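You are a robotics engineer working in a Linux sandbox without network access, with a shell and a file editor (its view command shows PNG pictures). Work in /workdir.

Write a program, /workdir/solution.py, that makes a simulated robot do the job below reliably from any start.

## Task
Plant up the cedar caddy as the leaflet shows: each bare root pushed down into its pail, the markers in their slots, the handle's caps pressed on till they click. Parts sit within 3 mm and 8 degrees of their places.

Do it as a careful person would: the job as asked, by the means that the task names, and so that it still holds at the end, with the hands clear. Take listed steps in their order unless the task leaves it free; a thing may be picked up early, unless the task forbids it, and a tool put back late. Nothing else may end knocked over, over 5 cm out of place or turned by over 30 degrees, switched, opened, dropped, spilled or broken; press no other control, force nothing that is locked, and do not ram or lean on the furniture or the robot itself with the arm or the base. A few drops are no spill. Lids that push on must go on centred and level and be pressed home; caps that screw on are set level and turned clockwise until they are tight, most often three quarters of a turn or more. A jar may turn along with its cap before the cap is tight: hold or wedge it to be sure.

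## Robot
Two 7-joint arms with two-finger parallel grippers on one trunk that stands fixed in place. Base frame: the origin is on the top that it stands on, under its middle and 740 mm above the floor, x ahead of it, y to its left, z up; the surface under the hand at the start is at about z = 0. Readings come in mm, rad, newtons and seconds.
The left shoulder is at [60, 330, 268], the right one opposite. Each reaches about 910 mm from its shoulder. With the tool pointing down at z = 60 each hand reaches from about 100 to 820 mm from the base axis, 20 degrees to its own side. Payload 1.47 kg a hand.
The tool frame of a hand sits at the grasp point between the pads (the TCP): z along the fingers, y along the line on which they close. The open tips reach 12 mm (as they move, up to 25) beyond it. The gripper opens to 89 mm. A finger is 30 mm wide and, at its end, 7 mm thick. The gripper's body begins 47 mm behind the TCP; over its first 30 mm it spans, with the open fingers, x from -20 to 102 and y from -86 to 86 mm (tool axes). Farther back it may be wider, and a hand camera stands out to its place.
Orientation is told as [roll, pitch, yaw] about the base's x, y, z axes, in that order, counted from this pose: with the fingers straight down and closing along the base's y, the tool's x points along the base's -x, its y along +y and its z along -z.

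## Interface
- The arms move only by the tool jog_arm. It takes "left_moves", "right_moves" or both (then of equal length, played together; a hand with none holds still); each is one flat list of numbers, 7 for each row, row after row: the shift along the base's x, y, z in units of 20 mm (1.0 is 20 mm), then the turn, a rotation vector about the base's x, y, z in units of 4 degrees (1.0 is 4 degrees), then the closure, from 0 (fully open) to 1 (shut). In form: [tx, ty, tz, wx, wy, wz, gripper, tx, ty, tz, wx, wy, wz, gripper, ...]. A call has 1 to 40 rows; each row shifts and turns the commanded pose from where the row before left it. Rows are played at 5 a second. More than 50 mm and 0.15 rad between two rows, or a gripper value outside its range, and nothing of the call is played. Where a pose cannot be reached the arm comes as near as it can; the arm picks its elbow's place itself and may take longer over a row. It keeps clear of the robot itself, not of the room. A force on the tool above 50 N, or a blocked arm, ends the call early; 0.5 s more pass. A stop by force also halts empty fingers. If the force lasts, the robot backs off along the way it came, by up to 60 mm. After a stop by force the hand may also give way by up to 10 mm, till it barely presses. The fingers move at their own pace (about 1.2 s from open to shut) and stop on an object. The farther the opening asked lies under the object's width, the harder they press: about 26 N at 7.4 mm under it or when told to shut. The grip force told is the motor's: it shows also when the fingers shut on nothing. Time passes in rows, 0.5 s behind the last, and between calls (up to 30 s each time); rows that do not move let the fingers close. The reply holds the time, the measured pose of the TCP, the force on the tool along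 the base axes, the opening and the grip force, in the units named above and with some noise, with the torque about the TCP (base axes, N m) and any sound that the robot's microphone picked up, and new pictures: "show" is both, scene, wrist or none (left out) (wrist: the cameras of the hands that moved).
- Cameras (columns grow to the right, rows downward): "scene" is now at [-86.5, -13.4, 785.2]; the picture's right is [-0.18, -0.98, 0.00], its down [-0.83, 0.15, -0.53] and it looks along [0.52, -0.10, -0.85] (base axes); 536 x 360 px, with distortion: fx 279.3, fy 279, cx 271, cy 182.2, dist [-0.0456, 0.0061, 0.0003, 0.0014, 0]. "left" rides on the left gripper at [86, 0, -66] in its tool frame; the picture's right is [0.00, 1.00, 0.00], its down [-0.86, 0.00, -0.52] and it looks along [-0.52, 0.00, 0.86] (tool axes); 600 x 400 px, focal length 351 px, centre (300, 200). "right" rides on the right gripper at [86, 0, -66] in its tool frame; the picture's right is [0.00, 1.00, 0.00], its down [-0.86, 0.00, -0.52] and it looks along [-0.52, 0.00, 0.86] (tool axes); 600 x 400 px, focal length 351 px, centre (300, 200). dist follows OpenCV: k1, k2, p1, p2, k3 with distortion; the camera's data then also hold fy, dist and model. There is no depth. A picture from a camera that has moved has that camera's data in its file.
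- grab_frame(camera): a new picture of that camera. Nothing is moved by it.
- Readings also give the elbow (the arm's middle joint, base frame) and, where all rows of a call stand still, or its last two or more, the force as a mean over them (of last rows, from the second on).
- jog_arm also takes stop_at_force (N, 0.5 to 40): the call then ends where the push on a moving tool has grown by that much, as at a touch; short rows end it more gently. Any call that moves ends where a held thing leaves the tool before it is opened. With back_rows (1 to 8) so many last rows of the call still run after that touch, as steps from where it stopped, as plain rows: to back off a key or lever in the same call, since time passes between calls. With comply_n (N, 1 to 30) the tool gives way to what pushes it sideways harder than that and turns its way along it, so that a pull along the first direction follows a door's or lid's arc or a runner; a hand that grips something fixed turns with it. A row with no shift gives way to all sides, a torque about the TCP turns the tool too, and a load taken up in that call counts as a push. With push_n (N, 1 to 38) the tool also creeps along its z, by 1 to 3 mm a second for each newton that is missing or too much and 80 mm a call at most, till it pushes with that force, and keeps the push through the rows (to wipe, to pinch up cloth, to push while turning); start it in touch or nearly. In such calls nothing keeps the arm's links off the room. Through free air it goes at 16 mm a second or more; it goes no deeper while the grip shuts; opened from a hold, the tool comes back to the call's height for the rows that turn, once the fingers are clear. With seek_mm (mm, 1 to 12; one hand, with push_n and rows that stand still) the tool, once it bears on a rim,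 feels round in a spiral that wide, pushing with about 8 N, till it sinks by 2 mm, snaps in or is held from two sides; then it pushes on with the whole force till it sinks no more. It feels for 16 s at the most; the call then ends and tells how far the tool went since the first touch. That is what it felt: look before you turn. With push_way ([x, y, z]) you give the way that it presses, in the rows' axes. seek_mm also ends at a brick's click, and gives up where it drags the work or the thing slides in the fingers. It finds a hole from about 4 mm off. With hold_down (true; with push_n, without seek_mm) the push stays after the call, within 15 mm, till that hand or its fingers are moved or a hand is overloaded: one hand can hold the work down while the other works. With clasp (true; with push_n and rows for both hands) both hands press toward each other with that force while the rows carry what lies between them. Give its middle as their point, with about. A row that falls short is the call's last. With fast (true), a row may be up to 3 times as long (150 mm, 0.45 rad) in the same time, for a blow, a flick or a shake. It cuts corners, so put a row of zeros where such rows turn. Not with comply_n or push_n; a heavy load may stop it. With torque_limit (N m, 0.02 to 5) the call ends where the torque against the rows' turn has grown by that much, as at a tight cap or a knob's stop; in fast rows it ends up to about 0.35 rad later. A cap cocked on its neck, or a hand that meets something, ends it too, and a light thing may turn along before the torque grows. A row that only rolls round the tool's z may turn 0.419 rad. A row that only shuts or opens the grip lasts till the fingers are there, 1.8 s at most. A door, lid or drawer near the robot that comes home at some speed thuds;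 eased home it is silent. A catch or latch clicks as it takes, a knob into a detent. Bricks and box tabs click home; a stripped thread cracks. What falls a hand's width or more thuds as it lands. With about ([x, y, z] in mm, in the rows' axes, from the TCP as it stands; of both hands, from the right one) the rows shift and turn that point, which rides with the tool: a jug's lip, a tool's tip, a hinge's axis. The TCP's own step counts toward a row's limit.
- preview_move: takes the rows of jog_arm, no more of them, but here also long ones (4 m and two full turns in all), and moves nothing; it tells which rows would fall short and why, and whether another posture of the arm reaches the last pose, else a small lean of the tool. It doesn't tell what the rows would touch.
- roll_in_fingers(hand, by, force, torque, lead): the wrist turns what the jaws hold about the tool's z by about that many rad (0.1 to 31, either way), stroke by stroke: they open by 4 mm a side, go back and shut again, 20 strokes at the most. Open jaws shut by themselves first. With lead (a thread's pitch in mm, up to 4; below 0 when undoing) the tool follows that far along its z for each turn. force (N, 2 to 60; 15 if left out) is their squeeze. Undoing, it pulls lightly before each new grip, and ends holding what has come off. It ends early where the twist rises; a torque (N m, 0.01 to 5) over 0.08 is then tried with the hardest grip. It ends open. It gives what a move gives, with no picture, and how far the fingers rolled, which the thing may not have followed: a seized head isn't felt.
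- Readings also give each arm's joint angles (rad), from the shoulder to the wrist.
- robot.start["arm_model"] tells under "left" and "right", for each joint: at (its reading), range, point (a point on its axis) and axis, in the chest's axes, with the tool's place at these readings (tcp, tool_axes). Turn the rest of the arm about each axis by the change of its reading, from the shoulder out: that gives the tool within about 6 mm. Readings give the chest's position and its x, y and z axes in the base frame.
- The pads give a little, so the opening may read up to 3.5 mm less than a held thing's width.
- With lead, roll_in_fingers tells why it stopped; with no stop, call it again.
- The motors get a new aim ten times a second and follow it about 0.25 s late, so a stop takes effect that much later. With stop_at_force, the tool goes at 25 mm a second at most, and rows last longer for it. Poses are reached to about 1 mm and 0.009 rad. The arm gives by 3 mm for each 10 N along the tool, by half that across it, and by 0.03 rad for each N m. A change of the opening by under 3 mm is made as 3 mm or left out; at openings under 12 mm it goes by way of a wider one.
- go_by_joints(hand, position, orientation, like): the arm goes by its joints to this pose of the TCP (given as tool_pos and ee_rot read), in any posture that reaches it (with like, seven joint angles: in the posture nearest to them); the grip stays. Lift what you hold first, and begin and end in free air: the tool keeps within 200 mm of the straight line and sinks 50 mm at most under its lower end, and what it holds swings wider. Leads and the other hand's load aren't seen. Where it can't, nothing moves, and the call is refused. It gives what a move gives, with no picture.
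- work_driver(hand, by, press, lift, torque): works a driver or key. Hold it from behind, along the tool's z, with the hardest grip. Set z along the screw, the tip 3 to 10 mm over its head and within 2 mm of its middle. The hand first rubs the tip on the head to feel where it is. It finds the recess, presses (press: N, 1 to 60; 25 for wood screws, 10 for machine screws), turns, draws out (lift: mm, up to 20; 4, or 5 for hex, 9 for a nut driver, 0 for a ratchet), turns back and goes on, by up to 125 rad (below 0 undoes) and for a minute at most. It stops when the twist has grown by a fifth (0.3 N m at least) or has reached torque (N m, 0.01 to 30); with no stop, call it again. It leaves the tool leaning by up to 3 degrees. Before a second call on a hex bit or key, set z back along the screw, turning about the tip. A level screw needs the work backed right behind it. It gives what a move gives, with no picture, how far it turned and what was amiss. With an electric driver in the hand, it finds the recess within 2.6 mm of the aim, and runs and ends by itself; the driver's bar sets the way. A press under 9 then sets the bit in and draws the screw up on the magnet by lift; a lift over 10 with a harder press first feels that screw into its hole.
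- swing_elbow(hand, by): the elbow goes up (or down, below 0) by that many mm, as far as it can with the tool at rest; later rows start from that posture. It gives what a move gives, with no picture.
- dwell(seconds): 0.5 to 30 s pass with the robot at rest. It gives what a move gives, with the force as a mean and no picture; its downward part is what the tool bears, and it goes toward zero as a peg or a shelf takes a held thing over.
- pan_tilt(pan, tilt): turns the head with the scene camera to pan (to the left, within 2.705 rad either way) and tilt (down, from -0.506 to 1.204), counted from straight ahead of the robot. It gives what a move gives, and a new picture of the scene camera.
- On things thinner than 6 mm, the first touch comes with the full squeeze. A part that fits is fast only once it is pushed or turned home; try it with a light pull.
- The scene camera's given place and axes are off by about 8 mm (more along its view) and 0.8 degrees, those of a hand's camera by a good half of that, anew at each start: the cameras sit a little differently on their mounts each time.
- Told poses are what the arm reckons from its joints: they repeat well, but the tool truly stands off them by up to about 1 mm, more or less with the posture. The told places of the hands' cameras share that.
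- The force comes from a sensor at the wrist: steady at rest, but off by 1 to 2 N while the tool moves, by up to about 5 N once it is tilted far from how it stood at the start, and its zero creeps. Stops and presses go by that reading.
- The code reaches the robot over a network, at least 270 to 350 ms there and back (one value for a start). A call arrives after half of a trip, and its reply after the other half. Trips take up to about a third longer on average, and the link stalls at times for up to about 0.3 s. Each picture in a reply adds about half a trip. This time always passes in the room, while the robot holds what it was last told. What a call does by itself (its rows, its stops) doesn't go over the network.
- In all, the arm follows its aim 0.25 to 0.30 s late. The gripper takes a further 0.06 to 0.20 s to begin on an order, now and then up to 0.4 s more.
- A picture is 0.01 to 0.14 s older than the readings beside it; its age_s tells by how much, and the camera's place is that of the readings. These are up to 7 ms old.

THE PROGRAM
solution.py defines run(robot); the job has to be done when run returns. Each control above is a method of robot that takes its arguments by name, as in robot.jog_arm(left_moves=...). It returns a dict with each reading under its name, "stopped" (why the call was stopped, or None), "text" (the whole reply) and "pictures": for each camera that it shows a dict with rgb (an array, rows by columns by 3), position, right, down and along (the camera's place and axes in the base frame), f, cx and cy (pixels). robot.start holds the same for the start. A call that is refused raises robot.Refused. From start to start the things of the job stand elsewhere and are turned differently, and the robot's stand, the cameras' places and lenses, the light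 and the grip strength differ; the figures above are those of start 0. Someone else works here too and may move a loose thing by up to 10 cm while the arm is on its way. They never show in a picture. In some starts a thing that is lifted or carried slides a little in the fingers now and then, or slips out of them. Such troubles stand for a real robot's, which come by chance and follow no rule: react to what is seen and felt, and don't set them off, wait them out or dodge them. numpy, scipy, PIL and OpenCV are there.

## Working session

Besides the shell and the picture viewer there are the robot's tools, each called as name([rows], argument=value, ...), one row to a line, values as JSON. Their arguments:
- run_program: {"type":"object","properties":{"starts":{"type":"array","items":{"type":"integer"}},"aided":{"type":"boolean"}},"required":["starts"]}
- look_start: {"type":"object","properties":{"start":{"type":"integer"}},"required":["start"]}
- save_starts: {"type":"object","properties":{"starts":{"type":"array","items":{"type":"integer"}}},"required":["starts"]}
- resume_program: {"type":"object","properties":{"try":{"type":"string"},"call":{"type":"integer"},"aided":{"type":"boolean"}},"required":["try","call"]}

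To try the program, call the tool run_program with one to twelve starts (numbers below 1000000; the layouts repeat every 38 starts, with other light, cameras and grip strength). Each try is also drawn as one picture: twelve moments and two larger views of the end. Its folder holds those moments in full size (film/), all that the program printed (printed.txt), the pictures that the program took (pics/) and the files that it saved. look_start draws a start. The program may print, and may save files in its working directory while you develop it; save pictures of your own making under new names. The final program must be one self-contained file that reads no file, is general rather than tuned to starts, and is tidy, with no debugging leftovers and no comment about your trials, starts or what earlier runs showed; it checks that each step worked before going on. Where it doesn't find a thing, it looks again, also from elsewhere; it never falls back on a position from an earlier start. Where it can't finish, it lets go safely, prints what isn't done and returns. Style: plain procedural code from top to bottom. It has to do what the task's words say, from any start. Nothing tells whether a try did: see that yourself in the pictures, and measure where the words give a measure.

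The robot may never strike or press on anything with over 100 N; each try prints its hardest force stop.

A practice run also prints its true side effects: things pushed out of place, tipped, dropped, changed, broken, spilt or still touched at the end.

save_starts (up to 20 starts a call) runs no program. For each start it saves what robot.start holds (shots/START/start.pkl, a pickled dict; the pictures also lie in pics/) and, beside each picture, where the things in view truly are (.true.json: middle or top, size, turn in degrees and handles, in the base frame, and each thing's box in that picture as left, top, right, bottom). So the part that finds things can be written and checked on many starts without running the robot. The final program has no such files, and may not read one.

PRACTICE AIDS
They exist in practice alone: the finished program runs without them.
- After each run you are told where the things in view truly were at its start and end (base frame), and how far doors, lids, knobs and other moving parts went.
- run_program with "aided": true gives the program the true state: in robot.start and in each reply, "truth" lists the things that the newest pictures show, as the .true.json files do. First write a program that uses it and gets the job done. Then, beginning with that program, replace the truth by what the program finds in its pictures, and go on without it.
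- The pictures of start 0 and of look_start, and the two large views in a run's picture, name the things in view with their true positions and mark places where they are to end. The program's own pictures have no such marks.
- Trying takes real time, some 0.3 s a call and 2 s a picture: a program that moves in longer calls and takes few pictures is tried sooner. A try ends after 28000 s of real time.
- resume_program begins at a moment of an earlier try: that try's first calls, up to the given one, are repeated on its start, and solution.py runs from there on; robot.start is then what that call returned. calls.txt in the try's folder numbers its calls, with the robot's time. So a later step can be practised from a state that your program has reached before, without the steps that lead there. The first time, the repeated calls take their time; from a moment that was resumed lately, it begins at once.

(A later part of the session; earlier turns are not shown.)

```bash
cd /workdir; cat src/c_see.py src/f_plan.py
```

```text
# ---------------------------------------------------------------- pictures

def prepare(hand, taken, gap):
    """A picture with its camera's data, and a mask of what the fingers leave free."""
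    axes = Rotation.from_matrix(np.array([taken["right"], taken["down"], taken["along"]]).T).as_matrix()
    rgb = taken["rgb"].astype(np.float32)
    free = np.ones(rgb.shape[:2], np.uint8)
    middle = np.array([taken["cx"], taken["cy"]]) - 0.5
    in_tool = np.array([[0, 1, 0], [-CAMERA_ALONG[2], 0, CAMERA_ALONG[0]], CAMERA_ALONG])
    for side in (-1, 1):
        corners = np.array([[x, side * (gap / 2 + y), z] for x in (-18, 18)
                            for y, z in ((-3, tip_reach(gap) + 3), (12, tip_reach(gap) + 3), (-3, -35), (30, -35))])
        seen = (corners - CAMERA_AT) @ in_tool.T
        cv2.fillConvexPoly(free, cv2.convexHull((seen[:, :2] / seen[:, 2:] * taken["f"] + middle).astype(np.int32)), 0)
    return {"hand": hand, "rgb": rgb, "free": free, "at": np.array(taken["position"], float), "axes": axes,
            "f": taken["f"], "middle": middle}


def take_picture(hand):
    pic = prepare(hand, state["robot"].grab_frame(camera=hand)["pictures"][hand], reading(hand, "finger_gap"))
    p, R = pose(other(hand))
    return dict(pic, other=p - 60 * R[:, 2])


def view_from(hand, place, yaw, pitch):
    """A picture with the hand's camera at this place, or as near to it as the arm gets."""
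    R = facing(yaw, pitch)
    p = within_reach(hand, np.asarray(place, float) - R @ CAMERA_AT, R)
    if wound(hand) or (not travel(hand, p, R, height=200, still=2) and np.linalg.norm(pose(hand)[0] - p) > 60):
        park(hand)
        travel(hand, p, R, height=200, still=2)
    return take_picture(hand)


def camera(pic, fix=None):
    """Place, axes and focal length of the picture's camera, with its mounting error taken out."""
    fix = state["fix"][pic["hand"]] if fix is None else fix
    return pic["at"] + pic["axes"] @ fix[:3], pic["axes"] @ rotation(np.radians(fix[3:6])), pic["f"] * (1 + fix[6] / 100)


def project(pic, points, fix=None):
    at, axes, f = camera(pic, fix)
    seen = (np.asarray(points, float) - at) @ axes
    return seen[..., :2] / np.maximum(seen[..., 2:], 1.0) * f + pic["middle"]


def rays(pic, pixels):
    at, axes, f = camera(pic)
    flat = (np.asarray(pixels, float) - pic["middle"]) / f
    way = np.concatenate([flat, np.ones(flat.shape[:-1] + (1,))], -1) @ axes.T
    return at, way / np.linalg.norm(way, axis=-1, keepdims=True)


def at_height(pic, pixels, z):
    at, way = rays(pic, pixels)
    return at + way * (z - at[2]) / np.minimum(way[..., 2:], -0.01)


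def sample(image, pixels, border=cv2.BORDER_REPLICATE):
    flat = np.asarray(pixels, np.float32).reshape(-1, pixels.shape[-2], 2)
    values = cv2.remap(image, flat, None, cv2.INTER_LINEAR, borderMode=border)
    return values.reshape(pixels.shape[:-1] + image.shape[2:])


def visible(pic, points):
    return sample(pic["free"], project(pic, np.atleast_2d(points)), cv2.BORDER_CONSTANT) > 0


def plane_grid(centre, half, step, axes=np.eye(3)):
    """Points of a square patch round the centre; rows run along the first axis, columns along the second."""
    ticks = np.arange(-round(half / step), round(half / step) + 1) * step
    return centre + ticks[:, None, None] * axes[:, 0] + ticks[None, :, None] * axes[:, 1]


def triangulate(pics, pixels):
    """The point nearest to the rays through these pixels, and by how far they miss it."""
    lines = [rays(pic, pixel) for pic, pixel in zip(pics, pixels)]
    across = [np.eye(3) - np.outer(way, way) for _, way in lines]
    point = np.linalg.lstsq(sum(across), sum(a @ at for a, (at, _) in zip(across, lines)), rcond=None)[0]
    return point, max(np.linalg.norm(a @ (point - at)) for a, (at, _) in zip(across, lines))


def outflow(patch, step, blur=0.4, softness=0.08):
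    """Summed over a shape, this tells how much of its outline is an edge that is darker inside."""
    smooth = ndimage.gaussian_filter(patch, blur / step)
    slope = np.array(np.gradient(smooth, step)) / (ndimage.gaussian_filter(patch, 5 * blur / step) + 8)
    slope /= np.hypot(np.hypot(*slope), softness)
    return ((np.gradient(slope[0], step, axis=0) + np.gradient(slope[1], step, axis=1)) * step ** 2).astype(np.float32)


def stencil(shape, step):
    """A disc (radius,) or an oblong (half length, half width), weighted by the length of its outline."""
    x, y, _ = np.abs(plane_grid(np.zeros(3), max(shape) + step, step)).transpose(2, 0, 1)
    if len(shape) == 1:
        inside, outline = shape[0] - np.hypot(x, y), 2 * np.pi * shape[0]
    else:
        inside, outline = np.minimum(shape[0] - x, shape[1] - y), 4 * sum(shape)
    return (np.clip(inside / step + 0.5, 0, 1) / outline).astype(np.float32)


def locate(pic, centre, shape, reach, axes=np.eye(3), darker=1):
    """Finds a flat shape near where it is expected; gives its place in its own plane and how clear it is."""
    step = 0.25 if max(shape) + reach < 20 else 0.5
    grid = plane_grid(centre, max(shape) + reach + 2, step, axes)
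    patch = sample(pic["rgb"], project(pic, grid)) @ np.float32([0.5, 0.35, 0.15])
    flow = darker * outflow(patch, step, softness=0.2) * visible(pic, grid)
    score = cv2.filter2D(flow, -1, stencil(shape, step), borderType=cv2.BORDER_CONSTANT)
    score[np.linalg.norm(grid - centre, axis=2) > reach] = -1
    best = np.unravel_index(score.argmax(), score.shape)
    weight = np.maximum(score - 0.9 * score[best], 0) * (np.linalg.norm(grid - grid[best], axis=2) < 1.5) + 1e-12
    place = np.tensordot(weight, grid, 2) / weight.sum()
    around = plane_grid(place, max(shape) + 1, max(shape) + 1, axes)
    return place, float(score[best]) * visible(pic, around).all()


def find_mark(pics, near, shape, reach, axes=np.eye(3)):
    """The place of a dark flat shape from two or more pictures, or None."""
    found = [(pic, *locate(pic, near, shape, reach, axes)) for pic in pics]
    found = [(pic, project(pic, place)) for pic, place, score in found if score > 0.55]
    if len(found) < 2:
        return None
    point, miss = triangulate(*zip(*found))
    return point if miss < 1.2 else None


# ---------------------------------------------------------------- the caddy

def caddy_axes(frame=None):
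    return rotation((state["caddy"] if frame is None else frame)[2] * UP)


def on_caddy(points, frame=None):
    frame = state["caddy"] if frame is None else frame
    return np.asarray(points, float) @ caddy_axes(frame).T + [frame[0], frame[1], 0.0]


def caddy_local(points):
    return (np.asarray(points, float) - on_caddy(np.zeros(3))) @ caddy_axes()


def over_deck(points, margin=0.0):
    return (np.abs(caddy_local(points)[..., :2]) < np.add((50, 158), margin)).all(-1)


def ground(points):
    """The height of the deck, the stand, the board or the bare table under these points."""
    local = caddy_local(points)
    on_stand = (np.abs(local[..., :2] - STAND[:2]) < STAND[2:4]).all(-1) & (local[..., 2] > 38)
    return np.select([over_deck(points) & (local[..., 2] > 30), on_stand], [DECK_Z, STAND[5]], MAT_Z * (np.abs(local[..., :2]) < BOARD[2:4]).all(-1))


def search_caddy(pic):
    """The row of four round holes with its slots: gives x, y and turn of the caddy, or None."""
    step, best = 1.5, (0.3, None)
    centre = at_height(pic, pic["middle"], DECK_Z)
    grid = plane_grid(centre, 420, step)
    flow = outflow(sample(pic["rgb"], project(pic, grid))[..., 0], step, 1.2, 0.04) * visible(pic, grid)
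    holes = cv2.filter2D(flow, -1, stencil((24.5,), step))
    slots = ndimage.maximum_filter(cv2.filter2D(flow, -1, stencil((2.0, 6.0), step)), 3)
    for turn in np.radians(np.arange(-30, 30.1, 1.5)):
        total = 0
        for score, x in ((holes, PAIL_X), (slots, SLOT_X)):
            spots = np.round(on_caddy([[x, y, 0] for y in PLACES_Y], (0, 0, turn)) / step).astype(int)
            total = total + np.sort([np.roll(score, -spot[:2], (0, 1)) for spot in spots], 0)[:3].mean(0) / 2
        if total.max() > best[0]:
            best = total.max(), np.array([*grid[np.unravel_index(total.argmax(), total.shape)][:2], turn])
    return best[1]


def landmarks(pics, reach, holes=True):
    """The slots and open holes that the pictures show, as (picture, place on the caddy, pixel)."""
    marks = [((SLOT_X, y, DECK_Z), (2.0, 6.0)) for y in PLACES_Y] + [(hole, (5.0,)) for hole in STAND_HOLES]
    marks += [((PAIL_X, y, DECK_Z), (24.5,)) for y in PLACES_Y if holes]
    found = []
    for pic in pics:
        for place, shape in marks:
            if visible(pic, on_caddy(place)).all():
                point, score = locate(pic, on_caddy(place), shape, reach, caddy_axes())
                if score > 0.6:
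                    found.append((pic, np.array(place), project(pic, point), score))
    return found


def calibrate(hand, pics):
    """Fits the caddy's place and the camera's mounting error to views from several sides."""
    spread = np.array([5, 5, 9, 0.5, 0.5, 0.5, 0.5])
    for reach, least in ((24, 10), (9, 15), (4, 20), (3, 20)):
        found = landmarks(pics, reach)
        if len(found) < least:
            return False

        def misses(x):
            return np.concatenate([project(pic, on_caddy(place, x[:3]), x[3:]) - pixel for pic, place, pixel, _ in found]
                                  + [0.3 * x[3:] / spread])

        fit = least_squares(misses, np.r_[state["caddy"], state["fix"][hand]], loss="soft_l1", f_scale=0.4)
        state["caddy"], state["fix"][hand] = fit.x[:3], fit.x[3:]
    return np.median(np.abs(fit.fun)) < 0.7


def follow_caddy(pics):
    """The board may slide: sets its place anew from the slots and holes that these pictures show."""
    found = landmarks(pics, 4)
    if len(found) >= 4:
        def misses(frame):
            return np.concatenate([project(pic, on_caddy(place, frame)) - pixel for pic, place, pixel, _ in found]
                                  + [(frame - state["caddy"]) * (0.1, 0.1, 100)])

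        state["caddy"] = least_squares(misses, state["caddy"], loss="soft_l1", f_scale=0.4).x


# ---------------------------------------------------------------- keeping the hand clear

# Fixed things in the caddy's frame: middle x, y, half length, half width, rounding, top.
BOARD = (0, 0, 165, 400, 0, MAT_Z - 4)
WALL_X = 308.0
ASIDE = 45.0
STAND = (10, -267.5, 85, 82.5, 0, 36)
DECK = (0, 0, 50, 158, 0, DECK_Z - 3)
FIXTURES = ([BOARD, STAND, DECK, (110, 238.5, 12, 133.5, 0, 22)]
            + [column for side in (-1, 1) for column in (
                (0, 152 * side, 50, 6, 0, 48), (10, 150 * side, 14, 8, 0, 132), (10, 150 * side, 0, 0, 5, 159),
                (46, 154 * side, 13, 13, 0, 16), (-46, 154 * side, 13, 13, 0, 16), (-115, 90 * side, 20, 5, 0, 16))])


def box(x, y, z, step):
    """Points on the faces of a box, given by its three spans."""
    ticks = [np.linspace(a, b, 2 + int(abs(b - a) / step)) for a, b in (x, y, z)]
    points = np.stack(np.meshgrid(*ticks, indexing="ij"), -1).reshape(-1, 3)
    return points[np.any([np.isin(points[:, i], span) for i, span in enumerate((x, y, z))], 0)]


@lru_cache(200)
def hand_points(gap):
    """Points on the outside of the hand, in the tool's axes."""
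    tip, half = tip_reach(gap), gap / 2
    knuckle = np.linspace([0, half + 13, tip - 41], [0, 52.4 + 0.38 * gap, -31 - 0.35 * gap], 7)
    finger = np.concatenate([box((-16, 16), (half, half + 7), (tip - 42, tip), 8), box((-9, 9), (half + 7, half + 13), (tip - 42, tip - 8), 9)]
                            + [knuckle + (x, 0, -up) for x in (-14, 0, 14) for up in (0, 14)])
    bracket = np.linspace([76, 0, -80], [36, 0, -108], 6)
    return np.concatenate([finger, finger * (1, -1, 1), box((-22, 22), (-52, 52), (-60, -45), 11), box((-30, 30), (-52, 52), (-80, -62), 11),
                           box((-38, 38), (-52, 52), (-180, -85), 14), box((-57, -34), (-16, 16), (-117, -81), 8),
                           box((76, 108), (-14, 14), (-96, -60), 9), bracket + (0, 12, 0), bracket - (0, 12, 0)])


def grip_points(grip):
    shut = hand_points(grip["shut"])
    return np.concatenate([hand_points(grip["open"]), shut[shut[:, 2] > 10]])


def columns_of(thing):
    """A loose or placed part as upright columns: middle x, y, half length, half width, rounding, top, turn."""
    at, axis = thing["at"], thing["axis"]
    if thing["kind"] == "bar":
        way = thing["ends"][1] - thing["ends"][0]
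        rough = 0 if "clear" in thing else 1
        return [(*thing["ends"].mean(0)[:2], 162, 12 + 3 * rough, 0, thing["ends"][:, 2].max() + 10 * rough, np.arctan2(way[1], way[0]))]
    if thing["kind"] == "marker" and axis[2] < 0.95:
        return [(*(at + h * axis)[:2], 0, 0, radius, (at + h * axis)[2] + 3, 0) for h, radius in ((0, 23), (-25, 8), (-42, 8))]
    if thing["kind"] == "marker":
        return [(*at[:2], 2, 20, 0, at[2] + 12, state["caddy"][2])]
    rough = 0 if "clear" in thing else 4
    if thing["kind"] == "pail":
        return [(*(at + h * axis)[:2], 0, 0, radius + rough, (at + h * axis)[2] + radius * np.linalg.norm(axis[:2]), 0)
                for h, radius in ((7.5, 27.5), (-40, 22))]
    if thing["kind"] == "rosette":
        return [(*at[:2], 0, 0, 22 + rough, at[2] + 10 + 12 * np.linalg.norm(axis[:2]) + 2 * rough, 0),
                (*(at - 28 * axis)[:2], 0, 0, 10, (at - 28 * axis)[2] + 7, 0)]
    return [(*at[:2], 0, 0, 12 + rough, at[2] + 12 + rough, 0)]


def obstacles(near, without=None, within=190):
    """The columns round a place, but for those of one part."""
    columns = [(*on_caddy((x, y, 0))[:2], *rest, state["caddy"][2]) for x, y, *rest in FIXTURES]
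    columns += [(*shoulder, 0, 0, radius, top, 0) for shoulder in SHOULDER.values() for radius, top in ((63, 15), (48, 400))]
    columns += [(*MAST, 0, 0, radius, top, 0) for radius, top in ((55, 45), (32, 400))]
    for thing in state["things"] + state["placed"]:
        if without is None or thing["kind"] != without["kind"] or np.linalg.norm(thing["at"] - without["at"]) > 20:
            columns += columns_of(thing)
    columns = np.array(columns, np.float32)
    return columns[distances(np.float32([[near[0], near[1], 0]]), columns)[0] < within]


def distances(points, columns):
    x, y, half_x, half_y, rounding, top, turn = columns.T
    dx, dy = points[:, :1] - x, points[:, 1:2] - y
    u, v = np.abs(dx * np.cos(turn) + dy * np.sin(turn)) - half_x, np.abs(dy * np.cos(turn) - dx * np.sin(turn)) - half_y
    aside, above = np.hypot(np.maximum(u, 0), np.maximum(v, 0)) + np.minimum(np.maximum(u, v), 0) - rounding, points[:, 2:] - top
    return np.hypot(np.maximum(aside, 0), np.maximum(above, 0)) + np.minimum(np.maximum(aside, above), 0)


def clearance(points, columns):
    """The least distance to the columns, the table and the leaflet; the surfaces that parts rest on count as 4 mm lower."""
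    x, y, z = caddy_local(points).T
    leaflet = np.max([0.584 * z - 0.812 * (x - 173), np.abs(y) - 214, z - 272], 0)
    low = points[z < max(190, z.min() + 1)].astype(np.float32)
    return float(min(distances(low, columns).min(), z.min() + 4, leaflet.min()))


def rated(hand, grip, p, R, columns, way=None):
    """A pose of the tool with its room and cost, as a list: empty where the hand has no room or the arm no reach."""
    wrist, slant = np.degrees(polar(hand, p, R)[3]), angle(R[:, 2], -UP)
    back = -R[:, 2] if way is None else way
    spans = [stretch(hand, p + far * back, R) for far in (0, 62)]
    if not (12 < wrist < 348 and slant < 56 and caddy_local(p + 62 * back - 360 * R[:, 2])[0] < WALL_X and max(spans) < LONGEST):
        return []
    points, room = p + grip_points(grip) @ R.T, np.inf
    for far in (0, 20, 45):
        room = min(room, clearance(points + far * back, columns))
        if room <= 1.5:
            return []
    bulges = (p + np.array([(0, 45, 0), (0, -45, 0), (92, 0, -78)]) @ R.T)[:, :2]
    off_robot = min(np.linalg.norm(bulges - base, axis=1).min() for base in (MAST, *SHOULDER.values()))
    cost = 40 / min(room, 14) + slant / 20 + (abs(wrist - 180) / 130) ** 2 + 1.5 * max(100 - off_robot, 0)
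    cost += max(165 - min(spans), 0) / 3 + max(max(spans) - 590, 0) / 10
    cost += 25 * sum(np.linalg.norm(p - q) < 6 and np.linalg.norm(rotvec(R @ Q.T)) < 0.2 for q, Q in state["failed"])
    return [{"p": p, "R": R, "room": room, "cost": cost + grip["cost"], "grip": grip, "back": back}]


def tool_poses(hand, grip, at, axis, columns, turns=range(0, 360, 10), way=None, closing=None):
    """The poses at which a grip has its part at this place and axis, with their costs, the best first.

    A grip gives the part's point and axis in the tool's axes, and the openings before and after closing.
    Turns about the axis count from the given line of closing, or else from the pose that leans least.
    """
    base = swing(FINGERS_DOWN @ grip["axis"], axis) @ FINGERS_DOWN
    now, wanted = np.cross(axis, (base[:, 2], -UP) if closing is None else (base[:, 1], closing))
    if min(np.linalg.norm(now), np.linalg.norm(wanted)) > 0.02:
        base = rotation(np.arctan2(np.cross(now, wanted) @ axis, now @ wanted) * axis) @ base
    turned = [rotation(np.radians(turn) * axis) @ base for turn in turns]
    options = [option for R in turned for option in rated(hand, grip, at - R @ grip["point"], R, columns, way)]
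    return sorted(options, key=lambda option: option["cost"])


def first_reachable(hand, options, tries=12, alike=1000):
    """The cheapest of the options that the arm can go to; those like a failed one are passed over."""
    failed = []
    for option in sorted(options, key=lambda option: option["cost"]):
        p, R = option["p"], option["R"]
        if len(failed) < tries and all(np.linalg.norm(rotvec(R @ Q.T)) > 0.3 or np.linalg.norm(p - q) > alike for q, Q in failed):
            if reachable(hand, [(p + 60 * option["back"], R), (p, R)]):
                return option
            failed.append((p, R))
    return None


def leaning_grip(lean, depth, shut, wide, beyond=0.0, across=0.0, cost=0.0):
    """The pads meet the part at this depth behind the tips and this far across them; its point lies beyond, on its axis."""
    axis = rotation([0, np.radians(lean), 0]) @ -UP
    return {"axis": axis, "point": np.array([across, 0, tip_reach(shut) - depth]) - beyond * axis, "shut": shut, "open": wide,
            "lean": lean, "cost": cost}


def cheapest(options):
    return min((option["cost"] for option in options), default=np.inf)


def paired(picks, places):
    """The ways to take a part, each with the cost of the best way to its place in that grip, or else of setting it aside."""
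    return [dict(pick, cost=pick["cost"] + min(cheapest(places), ASIDE)) for pick in picks]


def body(thing):
    """Points on a part's surface, counted from its place, and the lines along which the fingers might close on it."""
    if thing["kind"] == "bar":
        axes = bar_axes(unit(thing["ends"][0] - thing["ends"][1]), thing["axis"])
        return box((-160, 160), (-11, 11), (-14, 0), 4) @ axes.T, [axes[:, 1], -axes[:, 1]]
    if thing["kind"] == "marker":
        points = np.concatenate([box((-20, 20), (-1.5, 1.5), (-12, 12), 3), box((-6, 6), (-1.5, 1.5), (-48, -12), 3)])
        return points @ thing["axes"].T, [*thing["axes"].T, *-thing["axes"].T]
    corners, axes = np.array(PROFILES[thing["kind"]], float), swing(UP, thing["axis"])
    profile = np.concatenate([np.linspace(a, b, 2 + int(np.linalg.norm(b - a) / 3)) for a, b in zip(corners, corners[1:])])
    points = np.concatenate([h * thing["axis"] + ring(radius, axes, 24) for h, radius in profile])
    lines = [direction(azimuth, tilt) for azimuth in range(0, 360, 15) for tilt in (55, 90, 125)]
    return np.concatenate([points, thing["leaves"][::15] - thing["at"]]) if "leaves" in thing else points, lines


def pinches(hand, thing):
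    """Any way to get the pads on two opposite sides of a part, good enough to move it."""
    (points, lines), columns, options = body(thing), obstacles(thing["at"], thing, 260), []
    for line, turn in product((line for line in lines if abs(line[2]) < 0.8), (0, 20, -20, 38, -38, 52, -52)):
        R = rotation(np.radians(turn) * line) @ upright_axes(unit(line[2] * line - UP), line)
        x, y, z = (points @ R).T
        for steps, bite in product((0, 1, -1, 2, -2, 3, -3), (7, 11, 16, 22)) if angle(R[:, 2], -UP) < 56 else ():
            across = x.mean() + steps * max(9, np.ptp(x) / 10)
            aside = np.abs(x - across)
            tip = z[aside < 14].min(initial=999) + bite
            inside, around = (aside < 15) & (z < tip), (aside < 18) & (z < tip + 3)
            if inside.sum() < 16 or np.ptp(y[inside]) > 66:
                continue
            low, high = y[inside].min(), y[inside].max()
            touched = [np.array([x[side].mean(), z[side].mean()]) for side in (inside & (y < low + 1), inside & (y > high - 1))]
            wedge, skew = (np.ptp(y[around]) - (high - low)) / 6, np.linalg.norm(touched[0] - touched[1]) / (high - low + 8)
            shut = np.round(high - low)
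            p = thing["at"] + R @ (across, (low + high) / 2, tip - tip_reach(shut))
            for spare in (14, 7) if wedge < 0.5 and skew < 0.35 else ():
                grip = {"axis": thing["axis"] @ R, "point": (thing["at"] - p) @ R, "shut": shut, "open": shut + spare,
                        "cost": 30 * wedge + 30 * skew + 60 / bite + 2 * abs(steps) + 3 * (spare < 10)}
                options += rated(hand, grip, p, R, columns)
    return options


def plan_shove(hand, thing):
    """Straight pushes with the shut fingertips that take a part away from what hems it in."""
    own, columns, floor = np.float32(columns_of(thing)), obstacles(thing["at"], thing, 260), float(ground(thing["at"]))
    if thing["kind"] == "marker" and thing["axis"][2] >= 0.95:
        own[:, 2:5] = 0, 0, 20
    walls, middle = columns[columns[:, 5] > floor + 2], np.average(own[:, :2], 0, own[:, 4] ** 2)

    def room(by):
        spots = np.c_[own[:, :2] + by[:2], np.zeros(len(own))]
        return min((distances(spots, walls).min(1) - own[:, 4]).min(), 185 - caddy_local(spots)[:, 0].max())

    pushes = [(min(room(far * way), 45) - far / 10, far, way) for way in ring(1.0, count=24) for far in (30, 50, 70, 110, 160)
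              if all(room(on * way) > min(room(0 * way), 0) - 1.5 for on in range(10, far + 1, 10))]
    grips = [dict(leaning_grip(0, 0, 0, 0, cost=np.hypot(*lean) / 8), axis=rotation(np.radians([*lean, 0])) @ -UP)
             for lean in ((0, 0), (0, 20), (0, -20), (20, 0), (-20, 0), (0, 40), (0, -40))]
    options, points, tried = [], hand_points(0), []
    for gain, far, way in sorted(pushes, key=lambda push: -push[0]):
        if len(options) > 150 or sum(way @ known > 0.999 for known in tried) > 1:
            continue
        tried.append(way)
        aside = np.abs(np.cross(np.c_[own[:, :2] - middle, 0 * own[:, 4]], way)[:, 2])
        behind = ((middle - own[:, :2]) @ way[:2] + own[:, 4])[(aside < own[:, 4] + 4) & (own[:, 5] > own[0, 5] - 12)].max()
        for gap, under in product((11, 19), (24, 14, 8)):
            tip = np.array([*(middle - (behind + gap) * way[:2]), max(own[:, 5].max() - under, floor - 1)])
            for grip in grips:
                for option in tool_poses(hand, grip, tip, UP, np.vstack([columns, own]), range(0, 360, 45), UP, way):
                    p, R, by = option["p"], option["R"], (far + gap - 5) * way
                    if stretch(hand, p + by, R) < LONGEST and min(clearance(p + k * by + points @ R.T, columns) for k in np.arange(1, 7) / 6) > 1.5:
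                        options.append(dict(option, by=by, cost=option["cost"] / 2 - gain + (24 - under) / 3 + gap / 4))
    return options
```

```bash
cd /workdir; cat src/g_look.py src/g_with.py
```

```text
# ---------------------------------------------------------------- looking round

class GiveUp(Exception):
    pass


def survey_places(hand, again):
    """Camera places (x, y, z, yaw, pitch) from which a hand sees its half of the table."""
    side = 1 if hand == "left" else -1
    x, y, _ = state["caddy"]
    if again:
        return [(x + 150, y + 400 * side, 360, 180 + 20 * side, 20), (x + 170, y + 150 * side, 380, 180, 28),
                (x - 20, y + 440 * side, 360, 180, 20), (330, 480 * side, 380, 180 + 25 * side, 0), (310, 200 * side, 370, 180 - 30 * side, 5),
                (280, -30 * side, 370, 180, 5)]
    return [(x + 90, y + 370 * side, 400, 180, 25), (x + 120, y + 170 * side, 400, 180, 25),
            (400, 420 * side, 390, 180, 0), (330, 90 * side, 390, 180 - 25 * side, 10)]


def note_things(pics):
    """Lists the loose parts that the pictures show; of each kind only as many as are still wanted, the surest."""
    def wanted(kind, count):
        return count - sum(thing["kind"] == kind for thing in state["placed"])

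    state["things"] = [thing for thing in state["things"] if thing["kind"] == "marker"]
    missing = wanted("marker", 4) - len(state["things"])
    sightings = {kind: lambda pic, sight=sight: [seen for seen in sight(pic) if not ruled_out(seen)]
                 for kind, sight in SIGHT.items()}
    state["things"] += [thing for thing in gather(pics, sightings["marker"]) if thing["colour"]][:missing] if missing > 0 else []
    state["things"] += gather(pics, sightings["pail"])[:wanted("pail", 4)]
    rosettes = gather(pics, sightings["rosette"])
    for colour in ROSETTES:
        if not any(thing["colour"] == colour and thing["kind"] == "rosette" for thing in state["placed"]):
            state["things"] += [thing for thing in rosettes if thing["colour"] == colour][:1]
    state["things"] += gather(pics, sightings["cap"])[:wanted("cap", 2)]
    bar = sight_bar(pics) if wanted("bar", 1) else None
    state["things"] += [bar] if bar else []


def ruled_out(seen):
    """Whether a sighting is of a part that is in its place, or at a place where a close look showed none."""
    placed = [(thing["kind"], thing["at"]) for thing in state["placed"] if seen["colour"] in (None, thing["colour"]) or thing["kind"] == "cap"]
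    return any(seen["kind"] == kind and np.linalg.norm(seen["at"][:2] - at[:2]) < 20 for kind, at in state["not_there"] + placed)


def survey(again=False):
    pics = []
    for hand in sorted(HANDS, key=lambda hand: abs(pose(hand)[0][1])):
        park(other(hand))
        pics += [view_from(hand, place, yaw, pitch) for *place, yaw, pitch in survey_places(hand, again)]
    state.update(views=pics + (state["views"] if again else []), untouched=True)
    note_things(state["views"])


def calibration_views(hand):
    """Pictures of the caddy from all round."""
    pics, middle = [], on_caddy((0, 0, DECK_Z))
    bearing = np.degrees(polar(hand, middle, FINGERS_DOWN)[0])
    for wrist, pitch, height, along, across in ((180, 22, 360, 0.15, 0), (270, 22, 270, 0.15, 0), (320, 10, 290, 0.35, 0.1),
                                                (90, 22, 270, 0.15, 0), (40, 10, 290, 0.35, -0.1)):
        place = middle + height * (UP + facing(bearing + wrist)[:, :2] @ (along, across))
        pics.append(view_from(hand, place, bearing + wrist, pitch))
    return pics + [view_from(hand, middle + (40, aside, 270), 180, 22) for aside in (110, -110)]


def find_caddy():
    """Finds the caddy and fits both hand cameras' mountings on it; keeps their pictures of the table."""
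    state["views"] = []
    for hand in sorted(HANDS, key=lambda hand: -abs(pose(hand)[0][1])):
        park(hand)
    for hand in ("right", "left"):
        park(other(hand))
        for attempt, place in enumerate(((400, -60, 480), (430, -220, 470), (430, 120, 470), (520, -60, 480))):
            if attempt or state["caddy"] is None:
                state["fix"][hand] = np.zeros(7)
                state["caddy"] = search_caddy(view_from(hand, place, 200 if hand == "right" else 160, 25))
            if state["caddy"] is not None:
                pics = calibration_views(hand)
                if calibrate(hand, pics):
                    break
        else:
            raise GiveUp("the caddy was not found")
        learn_grey(hand, pics)
        state["views"] += pics[:1] + pics[-2:] + [view_from(hand, place, yaw, pitch) for *place, yaw, pitch in survey_places(hand, False)]


def close_view(hand, target, further, aside):
    """A picture of a place from the far side, from where the hand stays off the robot's own body."""
    y = target[1] + 290 * aside
    least = max([x + np.sqrt(max(radius ** 2 - (y - middle) ** 2, 0)) for x, middle, radius in ((60, 330, 225), (60, -330, 225), (0, 0, 185))])
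    x = min(max(target[0] + 15, least + 80) + further, state["caddy"][0] + 310)
    return view_from(hand, (x, y, 305), 180, np.clip(26 - np.degrees(np.arctan2(x - target[0], 290)), -8, 18))


def look_closely(hand, thing):
    """Measures a loose part from three sides; follows it if it has been moved. None if it is not there."""
    at, kind = thing["at"], thing["kind"]
    state["thorough"] = thing.get("thorough", False)
    for _ in range(3):
        places = ((110, 0.35), (150, 0), (110, -0.35)) if kind == "marker" else ((0, 0.4), (100, 0), (0, -0.4))
        places += ((0, 0.3), (0, -0.3)) * (kind == "marker" and thing["colour"] is not None)
        pics = [close_view(hand, at, further, aside) for further, aside in places]
        seen = [found for found in gather(pics, SIGHT[kind]) if np.linalg.norm(found["at"] - at) < 130 and found["weight"] > 0.4
                and found["colour"] in (None, thing["colour"]) and not is_another(found, thing)]
        for found in sorted(seen, key=lambda found: np.linalg.norm(found["at"] - at) - 200 * (found["colour"] is None))[:5]:
            fit = FIT[kind](pics, found)
            if fit and (kind != "marker" or thing["colour"] in (None, fit["colour"])):
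                break
        else:
            return None
        thing.update(fit)
        if np.linalg.norm(fit["at"][:2] - at[:2]) < 45:
            add_neighbours(pics, thing)
            return thing
        at = fit["at"]
    return None


def is_another(seen, thing):
    return any(known is not thing and known["kind"] == seen["kind"] and np.linalg.norm(known["at"][:2] - seen["at"][:2]) < 20
               and (seen["colour"] in (None, known["colour"]) or not known["colour"]) for known in state["things"] + state["placed"])


def add_neighbours(pics, thing, within=110):
    """Measures the listed parts that stand near this one, so that the hand can pass them closely."""
    for near in state["things"]:
        if near is not thing and near["kind"] in ("pail", "rosette", "cap") and np.linalg.norm(near["at"] - thing["at"]) < within:
            fit = FIT[near["kind"]](pics, near)
            if fit and np.linalg.norm(fit["at"][:2] - near["at"][:2]) < 20:
                near.update(fit)


def next_thing(kind, colour=None):
    """A loose part of this kind from the list; where there is none, the table and then the caddy are looked over again."""
    for look in range(5):
        for thing in state["things"]:
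            if thing["kind"] == kind and colour in (None, thing["colour"]):
                return thing
        state["thorough"] = look > 0
        if look == 3:
            state["not_there"] = []
        if look == 2 or not state["untouched"]:
            survey(again=look == 2)
        else:
            note_things(state["views"])
    raise GiveUp(f"no more {colour + ' ' if colour else ''}{kind} was found")


def forget(thing, missed=False):
    """Takes a part off the list; a place where one was only thought to be is not tried again."""
    state["things"] = [known for known in state["things"] if known is not thing]
    if missed and "clear" not in thing:
        state["not_there"].append((thing["kind"], thing["at"]))


def choose_grip(thing, plan):
    """Measures a part and plans its grip, with the handier hand unless the other does much better.

    No grip if it is gone or hemmed in; one that stays hemmed in while the others are taken is moved into the open.
    """
    distance = {hand: np.linalg.norm(thing["at"][:2] - SHOULDER[hand]) for hand in HANDS}
    usual = {"pail": "left", "marker": "left", "rosette": "right"}.get(thing["kind"])
    first = min(HANDS, key=lambda hand: distance[hand] - 250 * (hand == usual and distance[hand] < 620))
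    tries = thing.get("hemmed in", 0)
    for hand in (first, other(first)):
        park(other(hand))
        if not (measure_bar if thing["kind"] == "bar" else look_closely)(hand, thing) and hand == first:
            forget(thing, True)
            DEBUG(hand, "not there", thing["kind"], thing["at"])
            return hand, None
        options = plan(hand, thing)
        if hand == first and not tries and cheapest(options) > 35 and cheapest(plan(other(hand), thing)) < cheapest(options) - 15:
            continue
        pick = first_reachable(hand, options, 20, 25 if thing["kind"] == "bar" else 1000)
        DEBUG(hand, thing["kind"], thing["colour"], thing["at"], thing["axis"], thing["clear"], len(options),
              pick and (pick["room"], pick["cost"], pick["grip"]["lean"], pick["grip"]["shut"], pick["grip"]["open"]))
        if pick:
            state["picks"][hand] = pick
            return hand, pick
        if tries > 8:
            raise GiveUp(f"there is no room to take a {thing['kind']}")
        thing["hemmed in"] = tries + 1
        if tries and any(move(hand, thing) for move in ((free_up, shove) if tries % 3 else (shove, free_up))):
            return hand, None
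        if not tries and not plan(other(hand), thing):
            break
    forget(thing)
    state["things"].append(thing)
    return hand, None


def free_up(hand, thing):
    """Takes a hemmed-in part anyhow and sets it down in the open; False if this hand cannot."""
    pick = first_reachable(hand, pinches(hand, thing), 24, 25)
    DEBUG(hand, "pinch", pick and (pick["p"], pick["R"][:, 2], pick["R"][:, 1], pick["grip"]["point"], pick["grip"]["shut"], pick["room"], pick["cost"]))
    if not pick:
        return False
    state["picks"][hand], grip = pick, pick["grip"]
    if reach_for(hand, pick, thing, 4):
        state["failed"].append((pick["p"], pick["R"]))
        if thing["kind"] != "rosette":
            set_gap(hand, max(grip["shut"] - 9, 0), still=6)
            shift(hand, 70 * UP, step=10)
        elif grip_gently(hand, grip["shut"] + 6):
            lift_rosette(hand, thing)
        if holding(hand, 1):
            (lay_bar if thing["kind"] == "bar" else set_aside)(hand, grip, thing)
        else:
            let_go(hand, grip["open"], pick["back"])
    return True


def shove(hand, thing):
    """Slides a hemmed-in part into more room with the shut fingertips; False if this hand cannot."""
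    option = thing["kind"] != "bar" and first_reachable(hand, plan_shove(hand, thing), 16, 15)
    DEBUG(hand, "shove", option and (option["p"], option["by"], option["R"][:, 2], option["room"], option["cost"]))
    if not option:
        return False
    p, R = option["p"], option["R"]
    state["failed"].append((p, R))
    state["untouched"] = False
    set_gap(hand, 0, still=0)
    if travel(hand, p + 62 * UP, R):
        error = settle(hand, p + 45 * UP, R, tolerance=1.0)
        touched = not lower(hand, state["aim"][hand][0] + error - 45 * UP, R, 2.5)
        DEBUG(hand, " shove down", pose(hand)[0] - p)
        if pose(hand)[0][2] < p[2] + 4:
            shift(hand, 1.0 * touched * UP, still=2)
            lower(hand, state["aim"][hand][0] + option["by"], R, 4)
            thing["at"] = thing["at"] + 0.8 * (pose(hand)[0] - p) * (1, 1, 0)
            DEBUG(hand, " shoved", pose(hand)[0] - p)
            shift(hand, -3 * unit(option["by"]))
        shift(hand, 70 * UP, step=12)
    return True


def still_there(hand, thing):
    """A last look before the fingers go down."""
    pic, at, axes = take_picture(hand), thing["at"], thing.get("axes", swing(UP, thing["axis"]))
    if thing["kind"] == "rosette":
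        leaves = thing["leaves"][::7]
        DEBUG(hand, "there", sample(masked(pic, thing["colour"]), project(pic, leaves))[visible(pic, leaves)].mean())
        return (sample(masked(pic, thing["colour"]), project(pic, leaves)) > 0.4).sum() >= 0.6 * visible(pic, leaves).sum()
    if thing["kind"] == "bar":
        at, axes = thing["ends"][0] - 7 * thing["axis"], bar_axes(unit(thing["ends"][0] - thing["ends"][1]), thing["axis"])
    place, _, clear = fit_pose([pic], {"pail": PAIL, "cap": CAP, "bar": BAR, "marker": MARKER}[thing["kind"]], at, axes, 1, 0.2, 6, 80)
    DEBUG(hand, "there", clear, place - at)
    return clear > 0.4 and np.linalg.norm(np.cross(place - at, unit(place - pic["at"]))) < 3.5


def reach_for(hand, option, thing, limit=6):
    """Brings the open fingers round a part; False if it has been moved or something is in the way."""
    p, R, back = option["p"], option["R"], option["back"]
    state["untouched"] = False
    set_gap(hand, option["grip"]["open"], still=0)
    if not travel(hand, p + 62 * back, R) or not play(hand, [(p + 50 * back, R), (p + 45 * back, R)], still=2):
        state["failed"] += [(p, R)] * 4
        return False
    error = p + 45 * back - pose(hand)[0]
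    if still_there(hand, thing):
        if lower(hand, p + error, R, limit) or np.linalg.norm(pose(hand)[0] - p) < 3.5:
            return True
        state["failed"].append((p, R))
    DEBUG(hand, "not reached", pose(hand)[0] - p)
    play(hand, [(p + 62 * back, R)])
    return False


SIGHT = {"pail": sight_pails, "rosette": sight_rosettes, "cap": sight_caps, "marker": sight_markers}
FIT = {"pail": lambda pics, seen: fit_pail(pics, seen["at"]), "cap": lambda pics, seen: fit_cap(pics, seen["at"]),
       "rosette": lambda pics, seen: fit_rosette(pics, seen["at"], seen["colour"]),
       "marker": lambda pics, seen: fit_fallen_marker(pics, seen["at"], seen["colour"]) if seen["colour"] else fit_marker(pics, seen["at"])}


def look_round():
    find_caddy()
    state["things"] = [{"kind": "marker", "colour": None, "at": on_caddy(place), "axis": UP} for place in RACK_PLACES]
    note_things(state["views"])
    if len(state["things"]) < 15:
        survey(again=True)
    DEBUG("left", state["caddy"], [(t["kind"][:3], t["colour"], t["at"][:2].round(), t.get("weight", 0)) for t in state["things"][4:]])


# ---------------------------------------------------------------- with a part in the hand

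def squeeze(hand):
    """The fingers' mean force, once what they hold has come to rest."""
    forces = []
    for _ in range(9):
        if len(forces) < 3:
            forces = forces + [reading(hand, "finger_force")] if play(hand, [], still=1) else []
    return np.mean(forces or [0.0])


def holding(hand, least):
    return reading(hand, "finger_gap") > least and (reading(hand, "finger_force") > 1.1 or squeeze(hand) > 0.5)


def in_tool(pic, hand):
    """The picture with its camera placed in a hand's tool axes, for measuring what that hand holds."""
    p, R = pose(hand)
    return dict(pic, at=(pic["at"] - p) @ R, axes=R.T @ pic["axes"])


def silhouette(pic, empty):
    """Pale where a picture differs from one of the same view with nothing in it."""
    change = np.log(cv2.GaussianBlur(pic["rgb"], (0, 0), 0.6) + 10) - np.log(cv2.GaussianBlur(empty["rgb"], (0, 0), 0.6) + 10)
    change = np.linalg.norm(change - np.median(change[::5, ::5], (0, 1)), axis=2)
    return repainted(pic, np.tanh(np.maximum(change - 0.06, 0) / 0.7))


def show_held(hand):
    """Silhouettes of the held part from three sides, taken beside the caddy by the other hand's camera and set right on the fingertips."""
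    viewer, side = other(hand), 1 if hand == "right" else -1
    station, looking = np.array([330.0, np.clip(state["caddy"][1] - 270 * side, -400, 400), 330.0]), facing(-90 * side, -50)
    yaws = [180 - 55 * side, 180 + 5 * side, 180 + 65 * side]
    if not travel(hand, station + 80 * UP, facing(yaws[0])):
        return []
    travel(viewer, station + (0, 200 * side, -36) - looking @ CAMERA_AT, looking, height=330, still=2)
    empty, pics, turns = take_picture(viewer), [], []
    for yaw in yaws:
        travel(hand, station, facing(yaw), still=2)
        pics.append(in_tool(take_picture(viewer), hand))
        turns.append(pose(hand)[1])
    park(viewer)
    gap = reading(hand, "finger_gap")
    tips = np.array([[0, y * (gap / 2 + 3.5), tip_reach(gap)] for y in (-1, 1)])

    def score(mean, tries, turn):
        return sum(match(pic, FINGERTIP, tip + mean @ R, np.eye(3), tip + tries @ R, np.eye(3)[None], turn < 3)[0]
                   for pic, R in zip(pics, turns) for tip in tips) * (1 - (np.linalg.norm(tries, axis=1) / 14) ** 2)

    offset = climb(score, np.zeros(3), (1.5, 1, 1.5))[0]
    DEBUG(hand, " arms' offset", offset)
    return [dict(silhouette(pic, empty), at=pic["at"] - offset @ R) for pic, R in zip(pics, turns)]


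def measure_held(hand, grip, shape, below=0.0):
    """The grip as it really is, or None; the shape's origin lies so far below the grip's point."""
    pics, fits = show_held(hand), []
    if not pics or not holding(hand, grip["shut"] / 3):
        return None
    for pivot in (0, 12, -12, 26, -26):
        axis = rotation([0, np.radians(pivot), 0]) @ grip["axis"]
        fits.append(fit_pose(pics, shape, grip["point"] - below * axis, upright_axes(axis, (0, 1, 0)), 2.5, np.array([5, 5, 0]), 10, 150))
    origin, axes, clear = fit_pose(pics, shape, *max(fits, key=lambda fit: fit[2])[:2], 0.8, np.array([3, 3, 0]))
    DEBUG(hand, "held", origin + below * axes[:, 2], axes[:, 2], "was", grip["point"], grip["axis"], [fit[2] for fit in fits], clear)
    return dict(grip, point=origin + below * axes[:, 2], axis=axes[:, 2]) if clear > 0.3 else None


def slid(hand, before, grip):
    """By how many pixels the held part has moved in the hand since its own camera took an earlier picture."""
    now = in_tool(take_picture(hand), hand)
    x, y = project(now, grip["point"]).astype(int)
    patches = [edges(pic)[0][y - 35 - more:y + 35 + more, x - 45 - more:x + 45 + more] for pic, more in ((now, 25), (before, 0))]
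    score = cv2.matchTemplate(*patches, cv2.TM_CCOEFF_NORMED)
    return np.linalg.norm(np.subtract(np.unravel_index(score.argmax(), score.shape), 25))


def in_sight(p, R, target, columns):
    """Whether the camera of a hand at this pose sees a target."""
    x, y, z = way = unit((target - p) @ R - CAMERA_AT)
    eye, depth = p + R @ CAMERA_AT, way @ CAMERA_ALONG
    line = target + np.arange(25, np.linalg.norm(eye - target), 6)[:, None] * unit(eye - target)
    return abs(y) < 0.7 * depth and abs(x * CAMERA_ALONG[2] - z * CAMERA_ALONG[0]) < 0.48 * depth and distances(line, columns).min() > 5


def side_views(hand, p, R, grip, target, hanging):
    """Three pictures of a target under the held part, from beside a pose and with the hand turned about as there."""
    pitch = np.arcsin(R[2, 0])
    Q = R @ rotation([0, np.clip(pitch, -0.45, 0.15) - pitch, 0])
    aside, behind = unit(Q[:, 1] * (1, 1, 0)), unit(Q[:, 0] * (1, 1, 0))
    points = np.vstack([hand_points(grip["shut"]), grip["point"] - hanging * grip["axis"]]) @ Q.T
    columns = obstacles(target)
    for up in (45, 60, 80, 105):
        middle = p + up * UP + (up - 40) * behind * (Q[2, 0] < -0.3)
        free = {far: clearance(middle + far * aside + points, columns) > 8 and stretch(hand, middle + far * aside, Q) < LONGEST + 6
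                for far in range(-60, 61, 10)}
        usable = [far for far in free if all(free[on] for on in free if 0 <= on * np.sign(far) <= abs(far))
                  and in_sight(middle + far * aside, Q, target, columns)]
        if len(usable) >= 7:
            break
    usable, pics = sorted(sorted(usable if len(usable) > 3 else [-30, 0, 30], key=abs)[:9]), []
    if not travel(hand, within_reach(hand, middle, Q), Q):
        return []
    for far in (usable[0], usable[-1], usable[len(usable) // 2]):
        play(hand, [(middle + far * aside, Q)], step=25, still=2)
        pics.append(dict(take_picture(hand), tool=pose(hand)))
    play(hand, [(middle, Q), (p + up * UP, R)], step=25)
    DEBUG(hand, " side views", up, usable[0], usable[-1])
    return pics


def seek(hand, seat_z, inside, rim, push):
    """Comes down on an opening and, where it meets the rim, feels its way in; gives how far above its seat the hand has stayed."""
    p, R = state["aim"][hand]
    lower(hand, p * (1, 1, 0) + (seat_z - 2) * UP, R, 3)
    above = pose(hand)[0][2] - seat_z
    DEBUG(hand, " touch", above)
    if above <= inside:
        push_down(hand, seat_z - 3, push, 1.0)
    elif above < rim:
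        play(hand, [], still=4, push_n=push, seek_mm=4, push_way=[0.0, 0.0, -1.0])
        DEBUG(hand, " sought", pose(hand)[0][2] - seat_z)
    return pose(hand)[0][2] - seat_z


def let_go(hand, gap, way=UP):
    set_gap(hand, gap, still=5)
    state["picks"].pop(hand, None)
    state["aim"][hand] = pose(hand)
    play(hand, [(pose(hand)[0] + far * way, pose(hand)[1]) for far in (5, 12, 25, 55)], step=15)


def put_back(hand):
    """Lets go of a held part where it was taken, or else low over a free spot."""
    if holding(hand, 1):
        state["aim"][hand] = pose(hand)
        shift(hand, 50 * UP, step=10)
        pick = state["picks"].get(hand) or {"p": free_spots(1)[0] + 40 * UP, "R": facing(180), "back": UP}
        if travel(hand, pick["p"] + 70 * UP, pick["R"]):
            lower(hand, pick["p"], pick["R"], 3)
            let_go(hand, reading(hand, "finger_gap") + 12, pick["back"])


def free_spots(count):
    """Places on the board that lie well clear of everything, the best first."""
    spots = on_caddy([(x, y, MAT_Z) for x in range(-130, 131, 10) for y in range(-360, 361, 10)])
    room = distances(spots + 5 * UP, obstacles(spots[0], within=2000)[1:]).min(1)
    cost = np.linalg.norm(spots - (330, 0, 0), axis=1) / 25 - np.minimum(room, 75)
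    chosen = []
    for spot in spots[np.argsort(cost)]:
        if len(chosen) < count and all(np.linalg.norm(spot - known) > 70 for known in chosen):
            chosen.append(spot)
    return chosen


def put_down(hand, grip, kind, tilt):
    """Sets the held part on a free spot with its axis at this tilt; gives the place, or None.

    A lying part is turned so that there is room to take it aslant from its top.
    """
    lying, aslant, options = 0 < tilt < 180, leaning_grip(-40 if kind == "cap" else 40, 5, 33, 56), []
    height = max(radius * np.sin(np.radians(tilt)) - h * np.cos(np.radians(tilt)) for h, radius in PROFILES[kind])
    for spot in free_spots(5):
        columns = obstacles(spot)
        for axis in (direction(azimuth, tilt) for azimuth in (range(0, 360, 30) if lying else (0,))):
            again = cheapest(tool_poses(hand, aslant, spot + 22 * UP, axis, columns, (0,))) if lying else 0
            options += [dict(option, spot=spot, cost=option["cost"] + 1.5 * drop + min(again, 60)) for drop in (1, 4, 7, 10) for option in tool_poses(
                hand, grip, spot + (height + drop) * UP, axis, columns, (0,) if lying else range(0, 360, 30), UP)]
    place = first_reachable(hand, options, 12, 25)
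    if not place or not travel(hand, place["p"] + 30 * UP, place["R"]):
        return None
    lower(hand, place["p"] - UP, place["R"], 2.5)
    let_go(hand, reading(hand, "finger_gap") + 16)
    DEBUG(hand, "put down", place["spot"], tilt, place["room"], place["cost"])
    return place["spot"] + height * UP


def set_aside(hand, grip, thing):
    """Puts the held part down to be taken anew: as handily as the hand can lean, or else as it hangs."""
    lean = angle(grip["axis"], -UP)
    handy = {"pail": 0 if lean < 55 else 84 if lean < 150 else 180, "rosette": np.clip(69, lean - 48, lean + 45),
             "cap": max(lean - 50, 0) if lean < 76 else 90, "marker": np.clip(90, lean - 48, lean + 48)}[thing["kind"]]
    forget(thing)
    for tilt in (handy, lean):
        at = put_down(hand, grip, thing["kind"], tilt)
        if at is not None:
            state["things"].insert(0, dict(thing, at=at, axis=UP))
            return
    raise GiveUp(f"there is no room to put a {thing['kind']} down")


def press_on(hand, top, without, sink, most, step):
    """Presses a part down with the shut fingertips; gives the height of its top under that force."""
    options = [option for lean in (0, 12, -12) for option in
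               tool_poses(hand, leaning_grip(lean, 0, 0, 0, cost=abs(lean) / 3), top, UP, obstacles(top, without), way=UP)]
    option = first_reachable(hand, options)
    if not option:
        raise GiveUp("there is no room to press a part home")
    p, R = option["p"], option["R"]
    set_gap(hand, 0)
    if not travel(hand, p + (sink + 25) * UP, R):
        state["failed"] += [(p, R)] * 4
        return np.inf
    settle(hand, p + (sink + 6) * UP, R, tolerance=0.8)
    lower(hand, state["aim"][hand][0] - (sink + 3) * UP, R, 2.5)
    shift(hand, 2 * UP)
    load = push_down(hand, p[2] - 4, most, step)
    height = top[2] + pose(hand)[0][2] - p[2]
    DEBUG(hand, "pressed", height - top[2], load, option["room"], state["heard"][-30:])
    shift(hand, 40 * UP, step=10)
    return height
```

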